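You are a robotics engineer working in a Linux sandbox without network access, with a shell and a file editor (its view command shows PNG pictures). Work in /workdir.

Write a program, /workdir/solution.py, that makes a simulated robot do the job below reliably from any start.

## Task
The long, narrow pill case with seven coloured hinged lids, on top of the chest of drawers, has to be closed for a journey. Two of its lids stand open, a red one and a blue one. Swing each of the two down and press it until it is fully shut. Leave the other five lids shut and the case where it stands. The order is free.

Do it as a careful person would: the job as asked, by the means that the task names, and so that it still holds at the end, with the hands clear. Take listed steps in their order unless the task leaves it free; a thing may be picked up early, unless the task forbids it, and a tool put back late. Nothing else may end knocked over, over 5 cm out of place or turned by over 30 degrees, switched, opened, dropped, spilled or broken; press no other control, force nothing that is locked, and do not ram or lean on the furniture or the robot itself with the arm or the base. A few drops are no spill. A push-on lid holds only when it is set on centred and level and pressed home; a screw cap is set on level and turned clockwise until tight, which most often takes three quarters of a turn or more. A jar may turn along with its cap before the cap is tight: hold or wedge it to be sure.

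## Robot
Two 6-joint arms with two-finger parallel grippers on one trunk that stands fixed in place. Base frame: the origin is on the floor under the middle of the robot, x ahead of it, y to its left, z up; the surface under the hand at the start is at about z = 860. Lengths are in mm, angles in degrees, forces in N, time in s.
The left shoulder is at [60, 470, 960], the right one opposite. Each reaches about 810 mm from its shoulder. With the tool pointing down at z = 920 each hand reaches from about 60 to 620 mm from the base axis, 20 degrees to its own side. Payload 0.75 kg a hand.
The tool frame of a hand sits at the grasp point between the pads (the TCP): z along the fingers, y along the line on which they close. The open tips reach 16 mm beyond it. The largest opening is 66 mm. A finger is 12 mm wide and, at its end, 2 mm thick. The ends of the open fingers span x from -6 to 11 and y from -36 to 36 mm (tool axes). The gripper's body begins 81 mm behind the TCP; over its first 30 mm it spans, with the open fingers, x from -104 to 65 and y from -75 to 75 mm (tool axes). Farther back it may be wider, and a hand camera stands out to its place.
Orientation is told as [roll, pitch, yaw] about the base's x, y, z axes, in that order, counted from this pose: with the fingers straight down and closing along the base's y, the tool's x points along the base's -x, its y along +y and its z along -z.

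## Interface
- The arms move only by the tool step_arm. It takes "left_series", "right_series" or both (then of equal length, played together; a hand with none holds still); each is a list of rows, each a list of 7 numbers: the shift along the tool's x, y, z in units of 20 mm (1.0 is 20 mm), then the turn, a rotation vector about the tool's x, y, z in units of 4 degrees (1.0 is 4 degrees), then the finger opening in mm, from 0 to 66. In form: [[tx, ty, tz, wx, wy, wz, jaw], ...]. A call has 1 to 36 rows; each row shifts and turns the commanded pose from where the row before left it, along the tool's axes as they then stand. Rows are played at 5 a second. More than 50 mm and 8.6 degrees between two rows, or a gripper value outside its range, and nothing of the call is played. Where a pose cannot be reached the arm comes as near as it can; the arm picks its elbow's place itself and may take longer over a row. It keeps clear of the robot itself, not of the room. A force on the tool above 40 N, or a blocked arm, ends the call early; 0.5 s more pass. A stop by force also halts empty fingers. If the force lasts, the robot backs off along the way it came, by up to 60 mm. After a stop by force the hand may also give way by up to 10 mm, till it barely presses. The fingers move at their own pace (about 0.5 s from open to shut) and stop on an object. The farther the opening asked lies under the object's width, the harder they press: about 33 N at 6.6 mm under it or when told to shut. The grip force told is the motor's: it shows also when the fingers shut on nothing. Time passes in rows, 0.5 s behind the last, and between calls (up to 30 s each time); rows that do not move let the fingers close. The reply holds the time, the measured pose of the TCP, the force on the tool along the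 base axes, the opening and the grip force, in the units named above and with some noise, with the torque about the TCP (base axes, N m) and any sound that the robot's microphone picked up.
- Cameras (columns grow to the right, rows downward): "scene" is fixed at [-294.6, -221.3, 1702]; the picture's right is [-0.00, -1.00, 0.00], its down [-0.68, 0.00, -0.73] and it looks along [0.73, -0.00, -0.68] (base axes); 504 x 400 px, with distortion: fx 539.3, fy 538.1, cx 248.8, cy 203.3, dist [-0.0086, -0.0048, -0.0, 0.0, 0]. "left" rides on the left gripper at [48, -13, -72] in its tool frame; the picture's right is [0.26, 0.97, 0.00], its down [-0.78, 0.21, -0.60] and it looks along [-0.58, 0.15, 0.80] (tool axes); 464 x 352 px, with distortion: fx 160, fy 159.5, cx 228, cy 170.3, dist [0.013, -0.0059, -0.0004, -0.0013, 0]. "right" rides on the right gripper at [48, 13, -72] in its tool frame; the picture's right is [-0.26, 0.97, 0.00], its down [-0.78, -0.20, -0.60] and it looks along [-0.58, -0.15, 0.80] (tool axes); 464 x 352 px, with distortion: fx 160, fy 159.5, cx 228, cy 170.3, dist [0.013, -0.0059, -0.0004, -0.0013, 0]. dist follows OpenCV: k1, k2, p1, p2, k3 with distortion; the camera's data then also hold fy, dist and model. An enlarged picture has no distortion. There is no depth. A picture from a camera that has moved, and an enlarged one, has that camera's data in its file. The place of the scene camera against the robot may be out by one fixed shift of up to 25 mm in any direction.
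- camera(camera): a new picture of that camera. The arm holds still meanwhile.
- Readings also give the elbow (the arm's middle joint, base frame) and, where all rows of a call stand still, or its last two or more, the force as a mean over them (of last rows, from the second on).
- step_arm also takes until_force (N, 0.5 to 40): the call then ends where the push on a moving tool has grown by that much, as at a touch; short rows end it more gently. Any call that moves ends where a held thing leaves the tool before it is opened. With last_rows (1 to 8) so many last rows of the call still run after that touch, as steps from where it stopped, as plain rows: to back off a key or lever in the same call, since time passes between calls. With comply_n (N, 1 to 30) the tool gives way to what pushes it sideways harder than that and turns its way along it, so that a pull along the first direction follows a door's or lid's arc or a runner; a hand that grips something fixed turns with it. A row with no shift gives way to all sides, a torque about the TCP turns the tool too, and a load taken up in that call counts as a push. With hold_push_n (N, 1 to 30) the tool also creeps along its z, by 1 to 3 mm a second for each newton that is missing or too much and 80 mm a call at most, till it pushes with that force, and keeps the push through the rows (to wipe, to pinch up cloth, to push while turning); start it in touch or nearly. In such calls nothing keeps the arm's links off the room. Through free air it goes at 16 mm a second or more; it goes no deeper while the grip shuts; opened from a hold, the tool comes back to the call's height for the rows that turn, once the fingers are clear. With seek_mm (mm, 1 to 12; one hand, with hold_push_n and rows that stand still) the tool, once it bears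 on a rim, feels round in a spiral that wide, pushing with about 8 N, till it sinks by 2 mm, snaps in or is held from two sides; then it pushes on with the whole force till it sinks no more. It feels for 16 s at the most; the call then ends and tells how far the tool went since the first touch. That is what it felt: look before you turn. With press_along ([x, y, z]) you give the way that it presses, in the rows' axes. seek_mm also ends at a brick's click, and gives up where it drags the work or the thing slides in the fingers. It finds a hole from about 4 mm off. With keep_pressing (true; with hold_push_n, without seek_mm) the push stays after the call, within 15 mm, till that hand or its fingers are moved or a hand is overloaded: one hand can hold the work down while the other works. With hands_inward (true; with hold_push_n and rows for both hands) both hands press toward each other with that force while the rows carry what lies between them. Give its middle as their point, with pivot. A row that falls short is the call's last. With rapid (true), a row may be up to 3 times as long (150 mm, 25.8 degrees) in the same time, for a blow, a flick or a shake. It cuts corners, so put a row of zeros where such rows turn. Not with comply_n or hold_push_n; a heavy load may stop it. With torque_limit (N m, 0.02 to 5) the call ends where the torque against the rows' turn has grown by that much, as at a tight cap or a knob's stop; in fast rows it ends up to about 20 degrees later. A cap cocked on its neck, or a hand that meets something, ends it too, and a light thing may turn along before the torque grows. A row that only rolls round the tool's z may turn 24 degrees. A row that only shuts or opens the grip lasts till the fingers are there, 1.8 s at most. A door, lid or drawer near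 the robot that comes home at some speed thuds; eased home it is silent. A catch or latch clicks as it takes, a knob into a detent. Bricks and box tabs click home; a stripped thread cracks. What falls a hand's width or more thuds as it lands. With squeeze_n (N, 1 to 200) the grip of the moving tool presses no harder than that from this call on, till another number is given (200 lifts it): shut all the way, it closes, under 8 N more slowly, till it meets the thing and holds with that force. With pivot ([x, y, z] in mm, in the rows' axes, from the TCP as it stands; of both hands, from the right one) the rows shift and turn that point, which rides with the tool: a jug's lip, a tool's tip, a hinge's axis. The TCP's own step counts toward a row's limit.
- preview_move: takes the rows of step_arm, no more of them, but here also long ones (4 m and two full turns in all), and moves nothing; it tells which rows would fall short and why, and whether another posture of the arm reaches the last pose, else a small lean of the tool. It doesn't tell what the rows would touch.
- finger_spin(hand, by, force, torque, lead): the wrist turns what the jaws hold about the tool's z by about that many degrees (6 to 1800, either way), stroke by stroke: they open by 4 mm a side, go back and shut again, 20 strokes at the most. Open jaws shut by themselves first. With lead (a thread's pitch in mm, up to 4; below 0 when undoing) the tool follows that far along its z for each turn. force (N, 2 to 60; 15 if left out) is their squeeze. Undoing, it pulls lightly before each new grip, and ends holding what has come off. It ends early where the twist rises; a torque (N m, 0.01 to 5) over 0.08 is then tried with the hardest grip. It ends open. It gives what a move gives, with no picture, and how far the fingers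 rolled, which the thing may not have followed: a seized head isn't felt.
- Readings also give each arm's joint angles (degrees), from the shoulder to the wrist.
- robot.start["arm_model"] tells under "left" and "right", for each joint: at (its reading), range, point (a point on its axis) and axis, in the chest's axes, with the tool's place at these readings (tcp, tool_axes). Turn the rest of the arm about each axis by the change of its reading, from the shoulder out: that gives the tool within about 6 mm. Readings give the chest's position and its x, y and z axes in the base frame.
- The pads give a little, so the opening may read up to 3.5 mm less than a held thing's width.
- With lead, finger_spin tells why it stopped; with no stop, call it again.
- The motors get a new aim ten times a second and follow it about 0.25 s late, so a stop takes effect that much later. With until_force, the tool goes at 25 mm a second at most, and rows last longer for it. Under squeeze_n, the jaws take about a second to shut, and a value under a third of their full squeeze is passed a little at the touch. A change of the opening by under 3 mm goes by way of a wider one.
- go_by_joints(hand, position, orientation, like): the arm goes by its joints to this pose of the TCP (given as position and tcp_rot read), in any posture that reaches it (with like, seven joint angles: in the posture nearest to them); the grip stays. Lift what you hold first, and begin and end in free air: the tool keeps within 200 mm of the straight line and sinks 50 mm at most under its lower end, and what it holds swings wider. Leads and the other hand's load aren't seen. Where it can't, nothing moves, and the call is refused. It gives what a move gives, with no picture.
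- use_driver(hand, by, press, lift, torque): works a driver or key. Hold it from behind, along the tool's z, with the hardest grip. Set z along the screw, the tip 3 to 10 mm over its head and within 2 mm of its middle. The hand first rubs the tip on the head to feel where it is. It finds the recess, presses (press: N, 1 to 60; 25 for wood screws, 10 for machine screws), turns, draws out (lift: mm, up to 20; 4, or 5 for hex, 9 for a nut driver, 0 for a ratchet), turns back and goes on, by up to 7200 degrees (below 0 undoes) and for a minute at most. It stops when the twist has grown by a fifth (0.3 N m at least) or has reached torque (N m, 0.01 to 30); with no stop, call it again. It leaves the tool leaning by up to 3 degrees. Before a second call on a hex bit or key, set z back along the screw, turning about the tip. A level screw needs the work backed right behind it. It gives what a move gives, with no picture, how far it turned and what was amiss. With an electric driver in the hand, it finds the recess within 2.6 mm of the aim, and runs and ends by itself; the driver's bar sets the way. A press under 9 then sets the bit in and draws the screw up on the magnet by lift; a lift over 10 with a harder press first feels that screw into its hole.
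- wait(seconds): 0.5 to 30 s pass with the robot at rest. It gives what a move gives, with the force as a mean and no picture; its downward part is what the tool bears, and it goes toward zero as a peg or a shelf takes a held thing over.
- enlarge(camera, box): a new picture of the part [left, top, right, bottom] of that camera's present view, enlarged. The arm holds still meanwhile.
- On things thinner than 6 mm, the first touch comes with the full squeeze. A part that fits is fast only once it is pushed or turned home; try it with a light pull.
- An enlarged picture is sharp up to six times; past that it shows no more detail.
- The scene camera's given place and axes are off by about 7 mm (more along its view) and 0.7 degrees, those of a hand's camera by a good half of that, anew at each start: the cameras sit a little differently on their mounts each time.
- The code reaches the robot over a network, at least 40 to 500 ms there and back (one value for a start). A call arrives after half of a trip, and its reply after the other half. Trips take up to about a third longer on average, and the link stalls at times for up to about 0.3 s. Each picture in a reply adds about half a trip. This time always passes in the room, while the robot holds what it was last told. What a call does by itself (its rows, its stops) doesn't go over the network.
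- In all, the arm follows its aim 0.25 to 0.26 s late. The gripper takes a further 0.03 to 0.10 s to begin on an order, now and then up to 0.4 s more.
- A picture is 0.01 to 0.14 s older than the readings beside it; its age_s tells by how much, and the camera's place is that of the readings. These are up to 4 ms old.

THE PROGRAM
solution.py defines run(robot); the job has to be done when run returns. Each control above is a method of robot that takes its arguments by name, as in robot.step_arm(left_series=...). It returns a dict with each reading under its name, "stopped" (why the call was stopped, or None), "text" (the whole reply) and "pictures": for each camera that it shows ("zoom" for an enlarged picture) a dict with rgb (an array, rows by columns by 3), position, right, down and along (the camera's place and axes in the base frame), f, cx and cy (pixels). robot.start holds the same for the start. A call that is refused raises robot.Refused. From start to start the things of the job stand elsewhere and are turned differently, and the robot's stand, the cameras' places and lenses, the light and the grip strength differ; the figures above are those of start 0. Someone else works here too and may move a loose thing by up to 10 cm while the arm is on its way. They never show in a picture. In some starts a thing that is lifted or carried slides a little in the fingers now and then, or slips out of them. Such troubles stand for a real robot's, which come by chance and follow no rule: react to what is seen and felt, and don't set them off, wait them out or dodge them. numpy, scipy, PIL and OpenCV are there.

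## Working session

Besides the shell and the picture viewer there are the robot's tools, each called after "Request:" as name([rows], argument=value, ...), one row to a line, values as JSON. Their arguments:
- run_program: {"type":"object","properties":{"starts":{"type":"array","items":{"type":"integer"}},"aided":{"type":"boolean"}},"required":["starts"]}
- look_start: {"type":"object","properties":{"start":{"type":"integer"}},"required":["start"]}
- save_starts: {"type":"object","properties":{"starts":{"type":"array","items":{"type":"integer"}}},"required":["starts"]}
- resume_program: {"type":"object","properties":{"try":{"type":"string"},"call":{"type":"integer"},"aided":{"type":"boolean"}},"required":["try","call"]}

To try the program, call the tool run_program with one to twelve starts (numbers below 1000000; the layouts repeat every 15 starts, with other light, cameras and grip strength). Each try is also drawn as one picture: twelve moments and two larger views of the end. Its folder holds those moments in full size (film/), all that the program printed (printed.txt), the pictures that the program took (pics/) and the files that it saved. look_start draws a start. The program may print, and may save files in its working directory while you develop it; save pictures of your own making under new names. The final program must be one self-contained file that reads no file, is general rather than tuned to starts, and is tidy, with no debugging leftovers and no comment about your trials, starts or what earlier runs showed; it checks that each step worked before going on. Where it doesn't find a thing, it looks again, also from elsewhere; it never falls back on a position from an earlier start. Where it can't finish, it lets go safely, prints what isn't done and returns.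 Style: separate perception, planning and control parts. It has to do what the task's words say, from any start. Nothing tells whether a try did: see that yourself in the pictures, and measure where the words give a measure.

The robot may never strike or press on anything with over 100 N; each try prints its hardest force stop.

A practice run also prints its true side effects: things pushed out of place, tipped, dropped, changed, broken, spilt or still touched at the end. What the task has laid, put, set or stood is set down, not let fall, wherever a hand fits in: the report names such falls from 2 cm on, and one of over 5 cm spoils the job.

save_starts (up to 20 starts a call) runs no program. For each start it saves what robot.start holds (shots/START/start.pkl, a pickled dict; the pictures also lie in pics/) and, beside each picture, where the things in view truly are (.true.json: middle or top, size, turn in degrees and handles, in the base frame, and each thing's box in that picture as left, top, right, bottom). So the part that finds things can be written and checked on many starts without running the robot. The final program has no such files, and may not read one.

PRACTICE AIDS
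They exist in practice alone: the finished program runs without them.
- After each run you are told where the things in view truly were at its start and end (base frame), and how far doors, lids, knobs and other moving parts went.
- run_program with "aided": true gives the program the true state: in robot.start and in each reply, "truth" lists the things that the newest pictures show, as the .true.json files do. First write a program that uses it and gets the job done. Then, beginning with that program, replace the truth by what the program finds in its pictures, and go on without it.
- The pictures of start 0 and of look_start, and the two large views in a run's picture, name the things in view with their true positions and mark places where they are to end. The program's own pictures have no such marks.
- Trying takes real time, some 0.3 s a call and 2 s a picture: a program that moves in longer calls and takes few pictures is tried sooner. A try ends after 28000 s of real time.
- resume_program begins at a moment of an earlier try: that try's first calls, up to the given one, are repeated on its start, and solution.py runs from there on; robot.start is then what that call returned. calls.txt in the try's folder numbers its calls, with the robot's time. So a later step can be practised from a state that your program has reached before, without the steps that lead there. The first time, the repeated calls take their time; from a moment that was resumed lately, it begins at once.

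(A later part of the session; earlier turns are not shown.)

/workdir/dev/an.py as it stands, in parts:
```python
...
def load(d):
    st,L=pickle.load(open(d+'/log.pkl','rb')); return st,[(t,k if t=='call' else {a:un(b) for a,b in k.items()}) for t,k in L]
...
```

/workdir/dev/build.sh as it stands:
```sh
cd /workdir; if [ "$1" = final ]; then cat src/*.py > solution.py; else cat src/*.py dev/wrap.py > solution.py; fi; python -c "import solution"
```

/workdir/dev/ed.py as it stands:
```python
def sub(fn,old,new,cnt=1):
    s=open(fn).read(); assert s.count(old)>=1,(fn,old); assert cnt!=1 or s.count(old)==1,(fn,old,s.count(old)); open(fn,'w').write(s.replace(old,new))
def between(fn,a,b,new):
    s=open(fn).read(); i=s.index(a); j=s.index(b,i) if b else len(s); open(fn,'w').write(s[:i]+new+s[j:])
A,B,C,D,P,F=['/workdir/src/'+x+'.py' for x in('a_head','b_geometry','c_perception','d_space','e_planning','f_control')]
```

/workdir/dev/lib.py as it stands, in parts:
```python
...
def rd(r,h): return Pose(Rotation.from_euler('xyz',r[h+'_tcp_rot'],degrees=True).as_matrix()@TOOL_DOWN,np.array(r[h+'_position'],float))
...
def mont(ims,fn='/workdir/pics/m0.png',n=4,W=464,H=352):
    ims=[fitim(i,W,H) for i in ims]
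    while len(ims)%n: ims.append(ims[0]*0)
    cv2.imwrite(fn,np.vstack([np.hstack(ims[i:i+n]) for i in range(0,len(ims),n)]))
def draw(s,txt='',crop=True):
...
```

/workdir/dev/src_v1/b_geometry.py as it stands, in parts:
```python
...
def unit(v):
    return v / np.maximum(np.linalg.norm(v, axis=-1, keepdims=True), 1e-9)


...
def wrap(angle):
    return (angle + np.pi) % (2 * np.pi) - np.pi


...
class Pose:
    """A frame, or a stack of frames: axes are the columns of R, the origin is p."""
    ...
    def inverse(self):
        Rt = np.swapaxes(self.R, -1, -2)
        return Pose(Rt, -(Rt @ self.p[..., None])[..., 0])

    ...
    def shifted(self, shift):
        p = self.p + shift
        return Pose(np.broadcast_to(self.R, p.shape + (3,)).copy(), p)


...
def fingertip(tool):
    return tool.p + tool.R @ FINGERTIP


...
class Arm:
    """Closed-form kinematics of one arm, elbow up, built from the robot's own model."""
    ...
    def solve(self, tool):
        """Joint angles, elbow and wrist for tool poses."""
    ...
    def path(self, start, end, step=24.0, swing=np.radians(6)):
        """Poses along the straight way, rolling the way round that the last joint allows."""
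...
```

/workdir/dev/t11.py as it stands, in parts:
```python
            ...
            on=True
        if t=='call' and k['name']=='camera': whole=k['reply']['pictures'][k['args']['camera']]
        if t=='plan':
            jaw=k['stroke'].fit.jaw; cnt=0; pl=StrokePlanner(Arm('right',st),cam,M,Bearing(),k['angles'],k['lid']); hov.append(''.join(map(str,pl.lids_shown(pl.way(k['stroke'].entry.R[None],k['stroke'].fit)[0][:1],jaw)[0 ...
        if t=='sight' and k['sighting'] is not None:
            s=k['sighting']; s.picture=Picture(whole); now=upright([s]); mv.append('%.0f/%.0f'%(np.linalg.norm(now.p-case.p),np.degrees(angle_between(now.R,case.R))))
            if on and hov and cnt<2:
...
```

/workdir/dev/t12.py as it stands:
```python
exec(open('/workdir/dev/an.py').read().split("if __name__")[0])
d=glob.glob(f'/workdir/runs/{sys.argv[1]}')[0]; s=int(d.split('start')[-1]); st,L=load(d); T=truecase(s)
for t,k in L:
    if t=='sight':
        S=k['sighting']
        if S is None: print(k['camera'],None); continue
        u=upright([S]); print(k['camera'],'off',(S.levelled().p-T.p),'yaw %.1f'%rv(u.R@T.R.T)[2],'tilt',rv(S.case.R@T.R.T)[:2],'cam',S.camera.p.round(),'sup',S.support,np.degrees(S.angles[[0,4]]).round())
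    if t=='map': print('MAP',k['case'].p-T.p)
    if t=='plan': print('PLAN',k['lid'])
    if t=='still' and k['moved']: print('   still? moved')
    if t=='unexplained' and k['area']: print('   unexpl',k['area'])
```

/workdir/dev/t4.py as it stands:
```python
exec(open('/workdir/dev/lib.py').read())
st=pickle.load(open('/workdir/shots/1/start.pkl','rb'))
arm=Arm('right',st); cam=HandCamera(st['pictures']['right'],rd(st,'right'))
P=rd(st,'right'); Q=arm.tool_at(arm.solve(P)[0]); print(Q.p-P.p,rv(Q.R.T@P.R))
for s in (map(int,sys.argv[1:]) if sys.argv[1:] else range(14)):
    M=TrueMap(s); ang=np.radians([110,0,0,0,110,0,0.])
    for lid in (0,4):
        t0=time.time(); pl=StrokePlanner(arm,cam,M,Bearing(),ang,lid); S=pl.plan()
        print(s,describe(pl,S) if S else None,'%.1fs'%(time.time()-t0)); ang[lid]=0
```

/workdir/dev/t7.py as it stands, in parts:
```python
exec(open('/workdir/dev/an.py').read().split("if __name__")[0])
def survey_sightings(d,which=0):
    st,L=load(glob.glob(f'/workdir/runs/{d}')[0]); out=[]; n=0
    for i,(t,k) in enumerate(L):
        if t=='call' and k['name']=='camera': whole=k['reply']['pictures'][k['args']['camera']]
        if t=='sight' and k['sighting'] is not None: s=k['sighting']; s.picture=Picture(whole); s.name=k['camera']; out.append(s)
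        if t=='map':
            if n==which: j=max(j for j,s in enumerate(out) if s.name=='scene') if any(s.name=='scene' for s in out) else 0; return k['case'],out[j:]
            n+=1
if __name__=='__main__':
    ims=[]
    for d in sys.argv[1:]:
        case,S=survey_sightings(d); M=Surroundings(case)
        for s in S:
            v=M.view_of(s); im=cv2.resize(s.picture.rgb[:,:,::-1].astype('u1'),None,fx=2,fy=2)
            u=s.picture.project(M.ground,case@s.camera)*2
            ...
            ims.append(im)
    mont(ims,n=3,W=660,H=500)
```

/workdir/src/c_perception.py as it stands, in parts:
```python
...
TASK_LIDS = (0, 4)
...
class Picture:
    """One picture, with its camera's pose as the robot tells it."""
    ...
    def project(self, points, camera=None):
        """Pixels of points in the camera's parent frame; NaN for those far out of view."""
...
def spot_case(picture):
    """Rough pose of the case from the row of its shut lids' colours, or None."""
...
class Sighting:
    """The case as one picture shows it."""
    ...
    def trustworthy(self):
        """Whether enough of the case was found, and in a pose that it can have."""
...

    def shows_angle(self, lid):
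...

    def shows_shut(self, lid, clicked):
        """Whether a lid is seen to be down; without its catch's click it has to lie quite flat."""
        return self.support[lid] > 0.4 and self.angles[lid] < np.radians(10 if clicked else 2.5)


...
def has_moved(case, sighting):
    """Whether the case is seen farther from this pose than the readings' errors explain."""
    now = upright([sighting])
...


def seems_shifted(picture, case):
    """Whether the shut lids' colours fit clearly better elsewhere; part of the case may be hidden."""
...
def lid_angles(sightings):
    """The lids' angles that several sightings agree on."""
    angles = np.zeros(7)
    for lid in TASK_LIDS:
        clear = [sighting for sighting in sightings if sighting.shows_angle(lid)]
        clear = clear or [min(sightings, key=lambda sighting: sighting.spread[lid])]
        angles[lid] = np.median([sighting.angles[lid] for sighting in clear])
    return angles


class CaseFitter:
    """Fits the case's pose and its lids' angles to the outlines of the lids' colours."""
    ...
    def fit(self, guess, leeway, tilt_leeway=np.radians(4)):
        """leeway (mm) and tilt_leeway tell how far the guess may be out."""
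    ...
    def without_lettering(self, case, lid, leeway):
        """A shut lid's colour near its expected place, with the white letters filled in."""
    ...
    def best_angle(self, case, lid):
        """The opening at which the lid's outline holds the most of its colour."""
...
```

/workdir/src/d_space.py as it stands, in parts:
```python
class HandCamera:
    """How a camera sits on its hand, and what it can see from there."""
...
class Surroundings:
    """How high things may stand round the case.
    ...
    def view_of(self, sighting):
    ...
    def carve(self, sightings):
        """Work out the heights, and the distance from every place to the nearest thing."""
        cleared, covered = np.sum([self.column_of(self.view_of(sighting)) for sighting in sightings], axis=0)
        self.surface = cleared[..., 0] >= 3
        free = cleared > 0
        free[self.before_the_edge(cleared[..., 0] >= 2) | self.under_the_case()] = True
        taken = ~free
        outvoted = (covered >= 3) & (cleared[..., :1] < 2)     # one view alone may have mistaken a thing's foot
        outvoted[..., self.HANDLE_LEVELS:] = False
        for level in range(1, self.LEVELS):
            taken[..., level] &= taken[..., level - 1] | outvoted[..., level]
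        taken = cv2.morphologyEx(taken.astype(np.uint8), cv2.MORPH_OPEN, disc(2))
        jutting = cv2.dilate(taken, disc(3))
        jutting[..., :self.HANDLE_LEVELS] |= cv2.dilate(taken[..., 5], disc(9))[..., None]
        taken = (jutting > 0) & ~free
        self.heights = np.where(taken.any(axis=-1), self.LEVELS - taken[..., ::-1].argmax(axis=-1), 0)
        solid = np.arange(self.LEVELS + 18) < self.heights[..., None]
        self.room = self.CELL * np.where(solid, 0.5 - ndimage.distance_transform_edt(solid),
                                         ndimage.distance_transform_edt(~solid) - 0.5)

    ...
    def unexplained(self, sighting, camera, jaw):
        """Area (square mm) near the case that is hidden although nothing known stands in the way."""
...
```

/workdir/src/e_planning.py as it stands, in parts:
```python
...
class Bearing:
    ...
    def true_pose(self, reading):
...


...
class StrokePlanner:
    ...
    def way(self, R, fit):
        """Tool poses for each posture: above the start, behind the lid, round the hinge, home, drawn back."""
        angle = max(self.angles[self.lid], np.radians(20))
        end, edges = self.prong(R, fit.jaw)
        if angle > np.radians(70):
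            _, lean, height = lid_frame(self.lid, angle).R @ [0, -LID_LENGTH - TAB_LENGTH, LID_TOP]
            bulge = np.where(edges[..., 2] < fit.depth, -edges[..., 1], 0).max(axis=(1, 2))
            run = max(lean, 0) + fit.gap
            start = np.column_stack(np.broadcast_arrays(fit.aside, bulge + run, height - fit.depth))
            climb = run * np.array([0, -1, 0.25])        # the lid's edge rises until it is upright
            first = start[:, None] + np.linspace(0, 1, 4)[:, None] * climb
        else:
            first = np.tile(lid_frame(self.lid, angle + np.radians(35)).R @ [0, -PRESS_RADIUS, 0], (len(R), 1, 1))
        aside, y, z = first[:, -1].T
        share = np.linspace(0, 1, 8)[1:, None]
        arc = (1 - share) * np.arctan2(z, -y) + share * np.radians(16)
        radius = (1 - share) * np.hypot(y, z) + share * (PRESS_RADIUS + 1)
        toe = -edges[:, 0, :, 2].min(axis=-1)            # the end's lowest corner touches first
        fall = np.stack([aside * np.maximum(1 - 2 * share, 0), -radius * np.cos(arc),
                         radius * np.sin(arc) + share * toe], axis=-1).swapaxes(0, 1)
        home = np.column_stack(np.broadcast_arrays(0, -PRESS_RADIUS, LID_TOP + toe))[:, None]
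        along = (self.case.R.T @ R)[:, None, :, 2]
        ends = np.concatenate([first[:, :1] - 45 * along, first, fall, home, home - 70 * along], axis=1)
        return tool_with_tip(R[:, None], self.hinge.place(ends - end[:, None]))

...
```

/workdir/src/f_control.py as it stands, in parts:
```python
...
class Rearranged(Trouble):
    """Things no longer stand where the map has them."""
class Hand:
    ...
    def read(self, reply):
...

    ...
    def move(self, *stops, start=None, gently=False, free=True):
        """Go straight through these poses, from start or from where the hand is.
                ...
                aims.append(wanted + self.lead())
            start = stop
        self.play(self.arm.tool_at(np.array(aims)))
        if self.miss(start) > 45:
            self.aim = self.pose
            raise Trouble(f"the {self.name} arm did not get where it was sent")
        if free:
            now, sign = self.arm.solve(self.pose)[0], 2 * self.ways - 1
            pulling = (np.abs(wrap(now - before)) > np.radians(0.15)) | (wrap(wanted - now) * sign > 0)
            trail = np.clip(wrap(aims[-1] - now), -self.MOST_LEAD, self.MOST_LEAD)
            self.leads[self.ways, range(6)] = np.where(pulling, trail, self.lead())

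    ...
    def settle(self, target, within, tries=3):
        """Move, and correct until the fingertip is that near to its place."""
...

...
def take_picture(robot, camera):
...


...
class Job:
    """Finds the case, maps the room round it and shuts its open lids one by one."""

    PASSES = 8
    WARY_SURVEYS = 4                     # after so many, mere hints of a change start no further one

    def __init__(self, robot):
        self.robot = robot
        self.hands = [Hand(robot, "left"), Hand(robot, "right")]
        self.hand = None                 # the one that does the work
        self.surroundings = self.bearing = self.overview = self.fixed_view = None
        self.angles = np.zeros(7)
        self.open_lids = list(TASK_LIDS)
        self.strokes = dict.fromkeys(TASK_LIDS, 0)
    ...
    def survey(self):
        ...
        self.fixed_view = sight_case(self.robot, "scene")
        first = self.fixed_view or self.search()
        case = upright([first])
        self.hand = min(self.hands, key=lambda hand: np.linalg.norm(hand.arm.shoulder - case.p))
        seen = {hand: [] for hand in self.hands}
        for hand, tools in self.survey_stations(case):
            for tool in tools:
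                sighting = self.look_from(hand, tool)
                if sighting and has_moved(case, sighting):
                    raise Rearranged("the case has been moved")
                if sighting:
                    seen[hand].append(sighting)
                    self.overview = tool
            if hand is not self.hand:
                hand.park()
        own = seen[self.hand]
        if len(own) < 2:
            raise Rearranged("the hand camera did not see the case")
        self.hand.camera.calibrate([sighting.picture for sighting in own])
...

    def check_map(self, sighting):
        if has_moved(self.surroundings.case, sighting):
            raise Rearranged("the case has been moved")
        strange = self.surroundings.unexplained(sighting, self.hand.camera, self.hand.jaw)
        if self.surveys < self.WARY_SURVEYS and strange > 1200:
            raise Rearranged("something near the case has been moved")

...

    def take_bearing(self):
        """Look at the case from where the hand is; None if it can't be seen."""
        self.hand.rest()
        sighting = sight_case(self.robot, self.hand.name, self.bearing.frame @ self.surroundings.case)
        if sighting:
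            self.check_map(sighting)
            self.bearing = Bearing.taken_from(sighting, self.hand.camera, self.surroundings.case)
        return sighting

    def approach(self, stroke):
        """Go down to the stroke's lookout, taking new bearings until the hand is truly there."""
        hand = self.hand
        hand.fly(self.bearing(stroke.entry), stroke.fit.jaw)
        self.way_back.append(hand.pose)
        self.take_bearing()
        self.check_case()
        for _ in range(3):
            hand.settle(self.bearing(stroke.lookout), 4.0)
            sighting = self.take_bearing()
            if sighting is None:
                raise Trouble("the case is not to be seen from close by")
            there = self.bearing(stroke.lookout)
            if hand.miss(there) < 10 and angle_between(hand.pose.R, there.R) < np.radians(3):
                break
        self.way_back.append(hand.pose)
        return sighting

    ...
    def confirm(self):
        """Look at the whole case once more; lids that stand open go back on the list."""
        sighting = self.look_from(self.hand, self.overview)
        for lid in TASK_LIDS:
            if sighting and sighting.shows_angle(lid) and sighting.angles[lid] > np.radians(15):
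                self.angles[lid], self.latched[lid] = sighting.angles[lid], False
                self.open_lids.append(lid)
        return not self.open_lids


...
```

View /workdir/runs/010_start22/film.png

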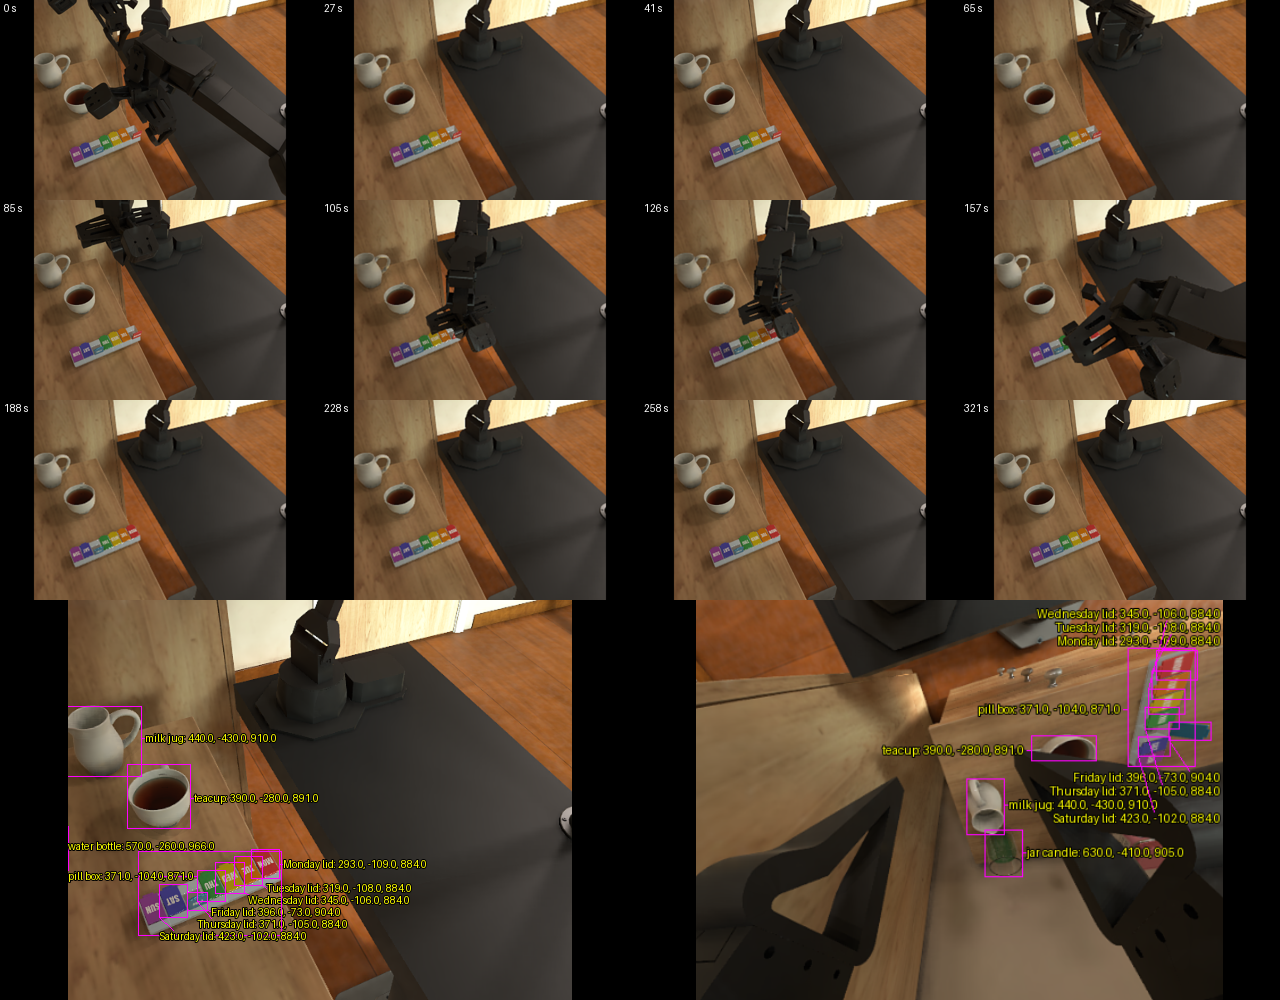

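```bash
cd /workdir; python - <<'E'
exec(open('/workdir/dev/ed.py').read())
sub('/workdir/dev/t12.py',"    if t=='sight':\n        S=k['sighting']\n","    if t=='call' and k['name']=='camera': whole=k['reply']['pictures'][k['args']['camera']]\n    if t=='sight':\n        S=k['sighting']\n        if S: S.picture=Picture(whole)\n")
E
python dev/t12.py 010_start22; python dev/an.py 010_start26 -v | head -48
```

```text
scene off [ -3.5 -24.9  22.9] yaw 0.7 tilt [1.7 0.1] cam [ 73. 447. 598.] sup [0.7 1.  1.  0.9 0.7 1.  1. ] [128. 114.]
left off [ -5.8 -18.2   3.5] yaw -0.2 tilt [1.4 0.5] cam [ 24. 204. 370.] sup [0.8 1.  1.  1.  0.3 1.  1. ] [115. 114.]
right off [-5.  24.5 10.3] yaw -0.4 tilt [-1.7 -2.4] cam [  12. -253.  325.] sup [0.7 1.  0.8 1.  0.8 1.  1. ] [106. 107.]
scene off [ -3.7 -26.4  24.1] yaw 0.7 tilt [1.8 0. ] cam [ 73. 448. 597.] sup [0.7 1.  1.  0.9 0.7 1.  1. ] [128. 114.]
left off [  1.2 -10.4   4.3] yaw -0.1 tilt [0.5 0.9] cam [-29. 153. 361.] sup [0.8 1.  1.  1.  1.  1.  1. ] [113. 113.]
right off [ 0.6 14.1  5.7] yaw -1.4 tilt [-2.1 -1.9] cam [ -29. -243.  352.] sup [1.  0.9 0.9 1.  0.8 1.  1. ] [105. 107.]
right off [ 1.  10.1 -0.4] yaw 0.7 tilt [ 1.2 -0.2] cam [-212.  -22.  328.] sup [1.  0.8 0.9 1.  1.  1.  0.9] [110. 109.]
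right off [  2.4  -8.6 -10.2] yaw 1.4 tilt [3.1 0.4] cam [ 91. -44. 368.] sup [1.  0.9 0.9 1.  0.7 1.  1. ] [111. 111.]
MAP [1.3 5.2 0. ]
   unexpl 1104.0
PLAN 0
right off [-4.6 11.8 -5.7] yaw 0.5 tilt [ 1.3 -1.3] cam [-81. -47. 349.] sup [1.  1.  0.9 1.  1.  1.  1. ] [108. 109.]
   unexpl 352.0
right off [-3.7  7.8 -5.4] yaw 0.3 tilt [ 2.3 -1.2] cam [-89.  15. 204.] sup [1.  1.  1.  0.9 1.  1.  0.7] [110. 110.]
right off [-3.3  7.  -5.5] yaw 0.5 tilt [ 2.5 -1.1] cam [-85.  15. 201.] sup [1.  1.  1.  0.9 1.  1.  0.7] [ -2. 110.]
PLAN 4
right off [-8.8 11.7 -5.6] yaw 1.3 tilt [ 0.9 -1.7] cam [-16. -41. 357.] sup [0.9 0.9 0.9 1.  1.  0.9 1. ] [ 10. 109.]
   unexpl 1744.0
scene off [ -4.2 -24.5  23.1] yaw 0.7 tilt [ 1.7 -0. ] cam [ 73. 447. 598.] sup [1.  1.  1.  0.9 0.6 1.  1. ] [ -1. 114.]
left off [  1.9 -12.3   5. ] yaw 0.1 tilt [0.8 1. ] cam [ -9. 196. 352.] sup [1.  1.  1.  1.  0.4 0.9 1. ] [ -0. 113.]
right off [-11.7  27.8  10.6] yaw -0.5 tilt [-2.1 -3.2] cam [   0. -264.  336.] sup [0.5 0.8 0.4 1.  0.7 1.  1. ] [ 38. 108.]
scene off [ -4.  -24.5  23.1] yaw 0.6 tilt [ 1.7 -0. ] cam [ 73. 447. 598.] sup [1.  1.  1.  0.9 0.7 1.  1. ] [ -1. 114.]
left off [  1.7 -15.9   8.9] yaw -0.4 tilt [1.  0.7] cam [ 27. 197. 376.] sup [1.  1.  1.  1.  0.5 1.  1. ] [ -0. 114.]
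right off [-6.4 29.1  9.2] yaw -1.2 tilt [-2.3 -3.3] cam [  -3. -245.  334.] sup [0.6 0.8 0.5 1.  0.7 1.  1. ] [ 39. 108.]
scene off [ -4.1 -24.6  23.2] yaw 0.6 tilt [ 1.7 -0. ] cam [ 73. 447. 598.] sup [1.  1.  1.  0.9 0.7 1.  1. ] [ -1. 114.]
left off [  0.6 -15.7   2.5] yaw -0.8 tilt [1.4 1.5] cam [ -5. 203. 355.] sup [0.9 1.  1.  1.  0.4 0.9 1. ] [ -1. 114.]
right off [-5.5 26.2 10.6] yaw -1.0 tilt [-1.8 -2.8] cam [  -6. -249.  328.] sup [0.8 1.  0.9 1.  0.8 1.  1. ] [  1. 107.]
scene off [ -4.2 -24.   22.7] yaw 0.6 tilt [ 1.6 -0. ] cam [ 73. 446. 599.] sup [1.  1.  1.  0.9 0.7 1.  1. ] [ -1. 113.]
left off [  2.5 -15.9   2.7] yaw -0.4 tilt [1.5 1.7] cam [  3. 217. 362.] sup [0.9 1.  1.  1.  0.4 0.9 1. ] [ -0. 114.]
right off [-3.4 26.2 10.3] yaw -0.9 tilt [-2.  -2.8] cam [ -11. -254.  325.] sup [0.8 1.  0.5 1.  0.8 1.  1. ] [  0. 108.]
scene off [ -4.3 -25.   23.6] yaw 0.6 tilt [ 1.7 -0.1] cam [ 73. 447. 598.] sup [1.  1.  1.  0.9 0.6 1.  1. ] [ -1. 114.]
left off [  4.1 -16.2   2.8] yaw -0.5 tilt [1.5 1.7] cam [ 18. 185. 356.] sup [0.9 1.  1.  1.  0.5 1.  1. ] [ -1. 114.]
right off [-5.  26.1  9.6] yaw -1.0 tilt [-1.9 -2.8] cam [  -6. -244.  322.] sup [0.8 1.  0.8 1.  0.8 1.  1. ] [  1. 108.]
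scene off [ -4.3 -25.   23.5] yaw 0.6 tilt [ 1.7 -0. ] cam [ 73. 447. 598.] sup [1.  1.  1.  0.9 0.7 1.  1. ] [ -1. 114.]
left off [  0.9 -16.1   3.1] yaw -0.0 tilt [1.4 1.3] cam [ -6. 211. 371.] sup [0.9 1.  1.  1.  0.4 0.9 1. ] [ -1. 113.]
right off [-6.7 27.4  9. ] yaw -1.3 tilt [-1.9 -3.3] cam [ -14. -275.  335.] sup [0.6 0.9 0.5 1.  0.8 1.  1. ] [ 37. 108.]
sight scene [108. 108.] [1.2 1.2] [1. 1. 1. 1. 1. 1. 1.]
sight left [106.7 107.1] [0.9 0.9] [1.  0.8 1.  1.  1.  1.  1. ]
sight right [112.3 112.4] [0.7 0.7] [0.9 1.  1.  1.  0.3 0.9 1. ]
sight right [110.1 110.2] [1.  1.1] [1.  0.7 1.  1.  1.  1.  1. ]
sight right [112.  111.4] [1.8 1.7] [1. 1. 1. 1. 1. 1. 1.]
sight right [110.3 110.3] [1.3 1.4] [1.  0.8 0.9 1.  0.9 1.  1. ]
sight right [109.9 109.8] [1.3 1.2] [1.  0.8 1.  1.  1.  0.4 0.5]
   [29.6  5.2 56.4] [31.   5.8 56.5] [1.5 0.6 0.1]  [-0.3  0.4]
   [ 29.6 -11.5  60.6] [ 28.9 -13.7  62.4] [-0.6 -2.2  1.8]  [-0.3  0.6]
   [ 29.6 -11.5  60.6] [ 28.7 -13.8  62.9] [-0.9 -2.3  2.3]  [-0.3  0.6]
   [29.6  5.2 56.4] [29.9  7.3 41.7] [  0.4   2.1 -14.7]  [-1.8  0.6]
   [29.6  5.2 56.4] [28.9  6.  57.3] [-0.6  0.8  0.9]  [-1.7  0.6]
   [19.8  7.8 44.4] [20.1  8.6 43.5] [ 0.4  0.8 -0.9]  [-1.7  0.5]
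   [10.  10.5 32.3] [10.5  9.5 31.1] [ 0.5 -1.  -1.2]  [-1.7  0.3]
   [ 1.6 12.7 22. ] [ 1.  14.1 21.4] [-0.6  1.4 -0.5]  [-1.7  0.2]
   [ 1.6  4.4 24.1] [ 3.1  7.5 23.3] [ 1.5  3.1 -0.8]  [-1.7  0.3]
   [ 1.6 -4.  26.1] [ 0.5 -3.2 24.9] [-1.1  0.8 -1.2]  [-1.7  0.1]
   [  1.6 -12.4  28.2] [  1.8 -13.2  29. ] [ 0.2 -0.9  0.8]  [-1.7  0.1]
   [  1.6 -19.3  29. ] [  2.2 -19.7  28.3] [ 0.5 -0.4 -0.7]  [-1.7  0.1]
   [  1.6 -26.1  28.3] [  2.2 -26.   27.5] [ 0.6  0.  -0.8]  [-1.7  0. ]
   [  1.6 -32.5  26.2] [  0.9 -32.   26.7] [-0.7  0.5  0.5]  [-1.7  0. ]
   [  1.6 -38.2  22.9] [  2.5 -39.2  22. ] [ 0.9 -1.1 -0.9]  [-1.7  0. ]
   [  1.6 -43.   18.5] [  1.8 -41.6  19.4] [0.1 1.4 0.9]  [-1.7  0.5]
   [  1.6 -46.7  13.3] [  0.8 -46.3  13.5] [-0.8  0.4  0.2]  [-1.7  0.3]
   [  1.6 -49.1   7.4] [ -0.3 -52.3   8.8] [-1.9 -3.2  1.4] press fz 2 [-1.7  0.3]
   [  1.6 -49.4   3.1] [  0.7 -53.    4.2] [-0.9 -3.6  1.1] press fz 6 [-1.7  0.3]
   [  1.6 -49.4   0.6] [  0.5 -53.3   0.7] [-1.1 -3.8  0.1] press fz 5 [-1.7  0.3]
   [  1.6 -49.4  -1.9] [  0.1 -53.4   0.4] [-1.5 -4.   2.3] press fz 6 [-1.7  0.3]
   [  1.6 -49.4  -4.4] [ -0.8 -53.7   0.4] [-2.4 -4.3  4.8] press fz 9 [-1.7  0.3]
   [105.9   5.4  82. ] [103.2   2.1  82.3] [-2.7 -3.3  0.3]  [-1.9  0.3]
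sight right [  1.3 110.1] [1.2 1.3] [1.  0.8 0.8 0.9 1.  0.5 0.6]
sight right [ -0.  112.4] [1.5 1.1] [1. 1. 1. 1. 1. 1. 1.]
sight right [ -0.6 111.7] [1.3 1. ] [0.3 1.  1.  1.  1.  1.  0.6]
sight right [ -0.7 111.7] [1.2 0.9] [0.3 1.  1.  1.  0.8 1.  0.7]
   [ 3.  35.5 71.3] [ 3.6 36.5 75.4] [0.6 1.  4.1]  [-1.9  0.6]
   [ 3.  17.9 75.7] [ 1.7 20.2 70.3] [-1.3  2.3 -5.4]  [-1.9  0.3]
   [ 3.  17.9 75.7] [ 4.1 16.8 77.8] [ 1.1 -1.1  2.1]  [-1.9  0.3]
   [ 3.  35.5 71.3] [ 3.2 34.6 73.3] [ 0.2 -0.8  2. ]  [-1.8  0.3]
   [ 2.1 34.5 55.6] [ 1.  35.9 55.7] [-1.1  1.5  0.1]  [-1.8  0.3]
   [ 1.1 33.5 39.9] [ 1.3 33.7 39.6] [ 0.2  0.1 -0.4]  [-1.8  0.3]
   [ 0.3 32.7 26.5] [ 0.9 32.9 27.2] [0.6 0.3 0.7]  [-1.8  0.4]
   [ 0.3 23.9 28.7] [ 1.1 24.2 26.4] [ 0.8  0.3 -2.3]  [-1.8  0.3]
   [ 0.3 15.1 30.9] [ 0.3 14.9 31.2] [-0.  -0.2  0.3]  [-1.8  0.1]
   [ 0.3  6.3 33.1] [ 0.3  5.7 32.9] [-0.  -0.6 -0.2]  [-1.8 -0. ]
   [ 0.3 -0.8 33.6] [ 0.8 -0.4 33. ] [ 0.5  0.4 -0.6]  [-1.8  0.2]
   [ 0.3 -7.8 32.6] [ 1.2 -7.8 33.8] [ 1.  -0.1  1.1]  [-1.8  0.4]
   [  0.3 -14.3  30.2] [  1.3 -15.1  29.3] [ 1.  -0.8 -1. ]  [-1.8  0.3]
   [  0.3 -20.3  26.5] [  0.8 -21.6  27.2] [ 0.5 -1.4  0.7]  [-1.8  0.2]
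```

```bash
cd /workdir; cat > dev/t13.py <<'E'
exec(open('/workdir/dev/t7.py').read().split("if __name__=='__main__':\n    ims")[0])
d='010_start22'; st,L=load('/workdir/runs/'+d); case,S=survey_sightings(d); M=Surroundings(case); M.carve(S); cam=HandCamera(st['pictures']['right'],rd(st,'right')); ims=[]
for i,(t,k) in enumerate(L):
    if t=='call' and k['name']=='camera': whole=k['reply']['pictures'][k['args']['camera']]
    if t=='call' and k['name']=='enlarge': zoom=k['reply']['pictures']['zoom']
    if t=='sight' and k['sighting']:
        s=k['sighting']; s.picture=Picture(whole)
        if 8<np.degrees(s.angles[0])<60 and len(ims)<4:
            z=Sighting(Picture(zoom,s.picture.balance),s.case,s.angles,s.support,s.spread); ims.append(draw(z,'%.0f'%np.degrees(s.angles[0])))
    if t=='unexplained' and k['area']>1000:
        view=M.view_of(s); im=cv2.resize(s.picture.rgb[:,:,::-1].astype('u1'),None,fx=2,fy=2); u=s.picture.project(M.ground,case@s.camera)*2
        for m,c in ((M.surface&~view.covered,(0,255,0)),(M.surface&view.covered,(255,0,255))):
            for p in u[m&np.isfinite(u).all(-1)]: cv2.circle(im,tuple(p.round().astype(int)),1,c,-1)
        ims.append(im)
mont(ims,n=2,W=700,H=520)
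E
python dev/t13.py
cat > dev/t14.py <<'E'
exec(open('/workdir/dev/an.py').read().split("if __name__")[0])
for d in sorted(sum([glob.glob(f'/workdir/runs/{a}*') for a in sys.argv[1:]],[])):
    st,L=load(d); A=Arm('right',st); prev=None; out={0:[],1:[]}; big=[]
    for t,k in L:
        if t=='call' and k['name']=='step_arm': rows=k['args'].get('right_series')
        if t=='move' and k['hand']=='right':
            q=np.degrees(A.solve(k['pose'])[0]); a=np.degrees(A.solve(k['aim'])[0]); w=int(k['ways'][1])
            if prev is not None and k['free']:
                far=np.linalg.norm(k['pose'].p-prev[1].p)>45; tr=(a-q)[1]
                if abs(tr-(-2.1,.3)[w])>.9: out[w].append('%s%.1f(dq%.1f)'%('F' if far else 'g',tr,q[1]-prev[0][1]))
                e=fingertip(k['pose'])-fingertip(k['target'])
                if np.linalg.norm(e)>7 and fingertip(k['target'])[2]<1050: big.append('%s z%.0f e%.0f/%.0f'%('F' if far else 'g',fingertip(k['target'])[2]-883,np.hypot(*e[:2]),e[2]))
            prev=q,k['pose']
    print(os.path.basename(d),'back:',*out[0],'| fwd:',*out[1],'||',', '.join(big))
E
python dev/t14.py 009 010
```

```text
009_start21 back: F-0.7(dq-21.7) F-1.0(dq-53.2) | fwd: F-0.8(dq0.4) || 
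009_start24 back: F-0.2(dq-33.5) F-0.4(dq-54.0) | fwd: || g z74 e4/-8
009_start27 back: F-0.8(dq-27.5) F-1.2(dq-30.9) g-3.1(dq-3.2) F-0.6(dq-55.7) | fwd: || 
009_start29 back: F-0.6(dq-55.6) | fwd: F1.5(dq24.5) F-0.9(dq20.0) || g z78 e2/-10, g z78 e3/11, g z74 e1/-13, F z102 e3/14
009_start33 back: F-0.2(dq-40.1) F-0.4(dq-54.8) | fwd: F-0.6(dq-2.5) || F z80 e4/17, g z67 e4/-16, g z20 e3/7
010_start22 back: F-0.4(dq-29.3) F-0.8(dq-50.5) F-0.8(dq-19.4) F-0.4(dq-34.5) F-0.7(dq-28.7) F-0.8(dq-29.7) F-0.9(dq-31.3) F-0.9(dq-29.8) | fwd: || 
010_start23 back: F-0.4(dq-26.0) F-0.5(dq-52.5) | fwd: || F z83 e2/8, g z72 e2/-8
010_start25 back: F-0.7(dq-24.4) F-0.8(dq-48.7) | fwd: F-0.7(dq0.8) || F z85 e2/11, g z73 e4/-13
010_start26 back: F-0.3(dq-24.2) F-0.6(dq-50.5) | fwd: || g z53 e2/-15
010_start28 back: F-0.7(dq-30.8) F-0.3(dq-45.3) | fwd: || g z77 e1/-8
010_start32 back: F-0.4(dq-55.5) | fwd: || g z84 e4/6
010_start34 back: F-0.6(dq-18.9) F-0.5(dq-54.7) | fwd: F-1.5(dq-2.4) || F z106 e1/-8, g z106 e1/-12, g z74 e2/14
010_start35 back: F-0.5(dq-23.7) F-0.7(dq-54.6) | fwd: F-0.6(dq-3.0) F-0.7(dq-2.6) || g z76 e2/-11, g z78 e0/-8
```

View /workdir/pics/m0.png

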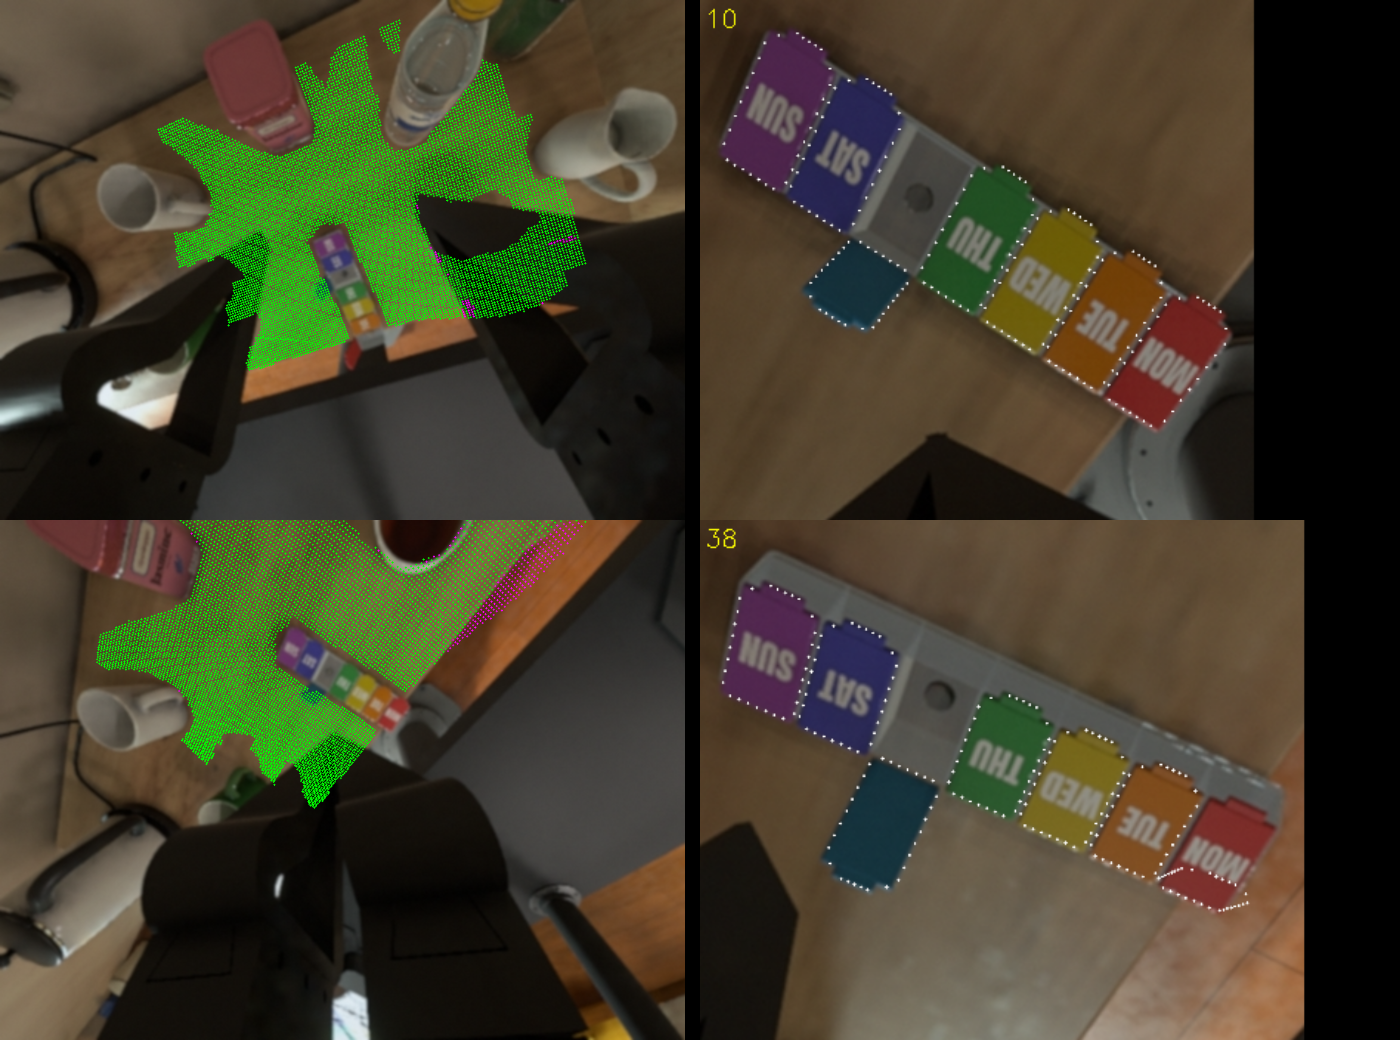

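```bash
cd /workdir; python - <<'E'
exec(open('/workdir/dev/ed.py').read())
sub(C,'''                for lid in TASK_LIDS:
                    angles[lid] = self.best_angle(case, lid)''','''                for lid in TASK_LIDS:
                    self.colours[lid] = np.maximum(self.plain_colours[lid], self.without_lettering(case, lid, 0))
                    angles[lid] = self.best_angle(case, lid)''')
sub(C,'np.radians(10 if clicked else 2.5)','np.radians(15 if clicked else 2.5)')
sub(D,'''        self.surface = cleared[..., 0] >= 3
''','''        bare = cleared[..., 0] >= 3
        self.surface = bare & (np.arange(len(bare))[:, None] > bare.argmax(axis=0) + 7)     # off the front edge
''')
sub(P,'''        ends = np.concatenate([first[:, :1] - 45 * along, first, fall, home, home - 70 * along], axis=1)
''','''        lift = fit.depth + 28 + 2 * np.maximum(end[:, 2], 0)          # takes both fingers well over the lid
        hover = first[:, :1] + lift[:, None, None] * along / along[..., 2:]
        ends = np.concatenate([hover, first, fall, home, home - 70 * along], axis=1)
''')
sub(F,'''            pulling = (np.abs(wrap(now - before)) > np.radians(0.15)) | (wrap(wanted - now) * sign > 0)
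''','''            pulling = (wrap(now - before) * sign > np.radians(0.15)) | (wrap(wanted - now) * sign > 0)
''')
sub(F,'''                if sighting and has_moved(case, sighting):
                    raise Rearranged("the case has been moved")
''','')
between(F,'    def check_map','    def take_bearing','''    def wary(self):
        """Signs of a change call for a new survey, but not without end: they may be errors of the readings."""
        return self.surveys < 4

    def check_map(self, sighting):
        """Make sure that what the working hand's camera shows agrees with the map."""
        if self.wary() and has_moved(self.surroundings.case, sighting):
            raise Rearranged("the case is not where the map has it")
        if self.wary() and self.surroundings.unexplained(sighting, self.hand.camera, self.hand.jaw) > 1200:
            raise Rearranged("something near the case is not on the map")

    def check_case(self, close=False):
        """Make sure that the case stands where it was surveyed and, from close by, where it is aimed at."""
        hand, expected = self.hand, {}
        if self.fixed_view:
            expected["scene"] = self.fixed_view.case
        if close:
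            true = self.bearing.true_pose(hand.pose) @ hand.camera.mount
            expected[hand.name] = hand.pose @ hand.camera.told @ true.inverse() @ self.surroundings.case
        for camera, case in expected.items():
            if self.wary() and seems_shifted(take_picture(self.robot, camera), case):
                raise Rearranged("the case seems to have been moved")

''')
sub(F,'    PASSES = 8\n    WARY_SURVEYS = 4                     # after so many, mere hints of a change start no further one\n','    PASSES = 10\n')
sub(F,'''        self.check_case()
        for _ in range(3):
''','''        self.check_case()
        lookout = self.bearing(stroke.lookout)
        hand.move(lookout)
        hand.settle(lookout.shifted(22 * unit(self.way_back[-1].p - lookout.p)), 3.0, tries=2)     # learns the leads
        for _ in range(3):
''')
sub(F,'sighting.angles[lid] > np.radians(15):','sighting.angles[lid] > np.radians(20):')
E
cat > dev/t15.py <<'E'
# refit every logged sighting with the present code, and probe seems_shifted
exec(open('/workdir/dev/an.py').read().split("if __name__")[0])
from multiprocessing import Pool
def one(d):
    st,L=load(d); out=[]; shut=set(); lid=None; n=0; still=[]; e=[]
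    for t,k in L:
        if t=='plan': lid=k['lid']
        if t=='call' and 'click' in str(k['reply'].get('heard')): shut.add(lid)
        if t=='call' and k['name']=='camera': whole=Picture(k['reply']['pictures'][k['args']['camera']]); name=k['args']['camera']
        if t=='call' and k['name']=='enlarge': zoom=k['reply']['pictures']['zoom']
        if t=='sight' and k['sighting']:
            g=spot_case(whole) or k['expected']; S=CaseFitter(Picture(zoom,whole.balance)).fit(g,14,np.radians(1 if name=='scene' else 3.5)); n+=1
            if S is None or not S.trustworthy(): out.append('LOST'); continue
            for l in (0,4):
                err=np.degrees(S.angles[l])-(0 if l in shut else 110)
                if S.shows_angle(l): e.append(err)
                if abs(err)>6 and S.support[l]>.4: out.append('%s l%d %s e%.0f sup%.1f spr%.1f'%(name,l,'shut' if l in shut else 'open',err,S.support[l],np.degrees(S.spread[l])))
        if t=='still':
            still.append(name[0]+str(int(seems_shifted(whole,k['case'])))+':'+'/'.join(str(sum(seems_shifted(whole,k['case']@Pose(np.eye(3),r*np.array([x,y,0.]))) for x,y in((1,0),(-1,0),(0,1),(0,-1)))) for r in (20,60)))
    return '%s n%d rms %.1f %s | %s'%(os.path.basename(d),n,np.sqrt(np.mean(np.square(e))),'; '.join(out),' '.join(still))
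with Pool(4) as p: print(*p.map(one,sorted(sum([glob.glob(f'/workdir/runs/{a}*') for a in sys.argv[1:]],[]))),sep='\n')
E
python dev/t15.py 009 010; python dev/t4.py 3 6 9 11 12; sh dev/build.sh
```

```text
009_start21 n12 rms 2.0  | 
009_start24 n12 rms 2.0 right l0 shut e-8 sup0.7 spr4.2 | 
009_start27 n12 rms 10.1 right l0 shut e47 sup0.7 spr0.8; right l4 shut e-8 sup0.7 spr4.0 | 
009_start29 n12 rms 1.9  | 
009_start33 n12 rms 1.5  | 
010_start22 n30 rms 2.4 right l0 shut e9 sup0.8 spr2.7 | s0:4/4 s0:4/4 r0:4/4
010_start23 n12 rms 1.7  | s0:4/4 s0:4/4 r0:4/4 s0:4/4 s0:4/4 r0:4/4
010_start25 n13 rms 1.7  | s0:4/4 s0:4/4 r0:4/4 s0:4/4 s0:4/4 r0:4/4
010_start26 n13 rms 1.6  | s0:4/4 s0:4/4 r0:4/4 s0:4/4 s0:4/4 r0:4/4
010_start28 n12 rms 1.9  | s0:4/4 s0:4/4 r0:3/4 s0:4/4 s0:4/4 r0:4/4
010_start32 n12 rms 1.1  | s0:4/4 s0:4/4 r0:4/4 s0:4/4 s0:4/4 r0:4/4
010_start34 n13 rms 1.6  | s0:4/4 s0:4/4 r0:4/4 s0:4/4 s0:4/4 r0:4/4
010_start35 n12 rms 1.3 right l4 shut e-8 sup0.8 spr4.6 | s0:4/4 s0:4/4 r0:4/4 s0:4/4 s0:4/4 r0:4/4
[0. 0. 0.] [ 0.  0. -0.]
3 lid0 jaw 34 gap 8/0 tilt 20 over 10 yaw 0 look [-11. -18. 125.] n=7/6 gaps 56/65 app 75/112 1.1s
3 lid4 jaw 34 gap 8/0 tilt 40 over 14 yaw -10 look [-58. -15.  85.] n=6/6 gaps 50/56 app 81/84 0.4s
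6 lid0 jaw 34 gap 8/0 tilt 25 over 7 yaw 0 look [45. -4. 85.] n=4/6 gaps 27/29 app 48/57 1.9s
6 lid4 jaw 34 gap 5/-6 tilt 0 over 5 yaw -19 look [  1.  15. 125.] n=6/7 gaps 11/52 app 35/58 3.2s
9 lid0 jaw 0 gap 8/0 tilt 0 over 16 yaw 89 look [ 3. 15. 85.] n=7/7 gaps 65/51 app 83/91 2.8s
9 lid4 jaw 34 gap 8/0 tilt 15 over 15 yaw -30 look [-20. -27. 105.] n=6/6 gaps 13/51 app 35/103 1.7s
11 lid0 jaw 34 gap 8/0 tilt 35 over 11 yaw 0 look [106. -10. 150.] n=5/5 gaps 19/27 app 54/64 2.4s
11 lid4 jaw 0 gap 8/0 tilt 5 over 17 yaw 105 look [-2. 30. 85.] n=7/7 gaps 51/29 app 66/37 2.2s
12 lid0 jaw 34 gap 8/0 tilt 15 over 14 yaw 0 look [ 28. -11.  85.] n=4/7 gaps 27/32 app 48/54 1.8s
12 lid4 jaw 34 gap 5/-6 tilt 30 over 23 yaw 0 look [-50. -45. 105.] n=6/5 gaps 5/27 app 33/75 0.9s
```

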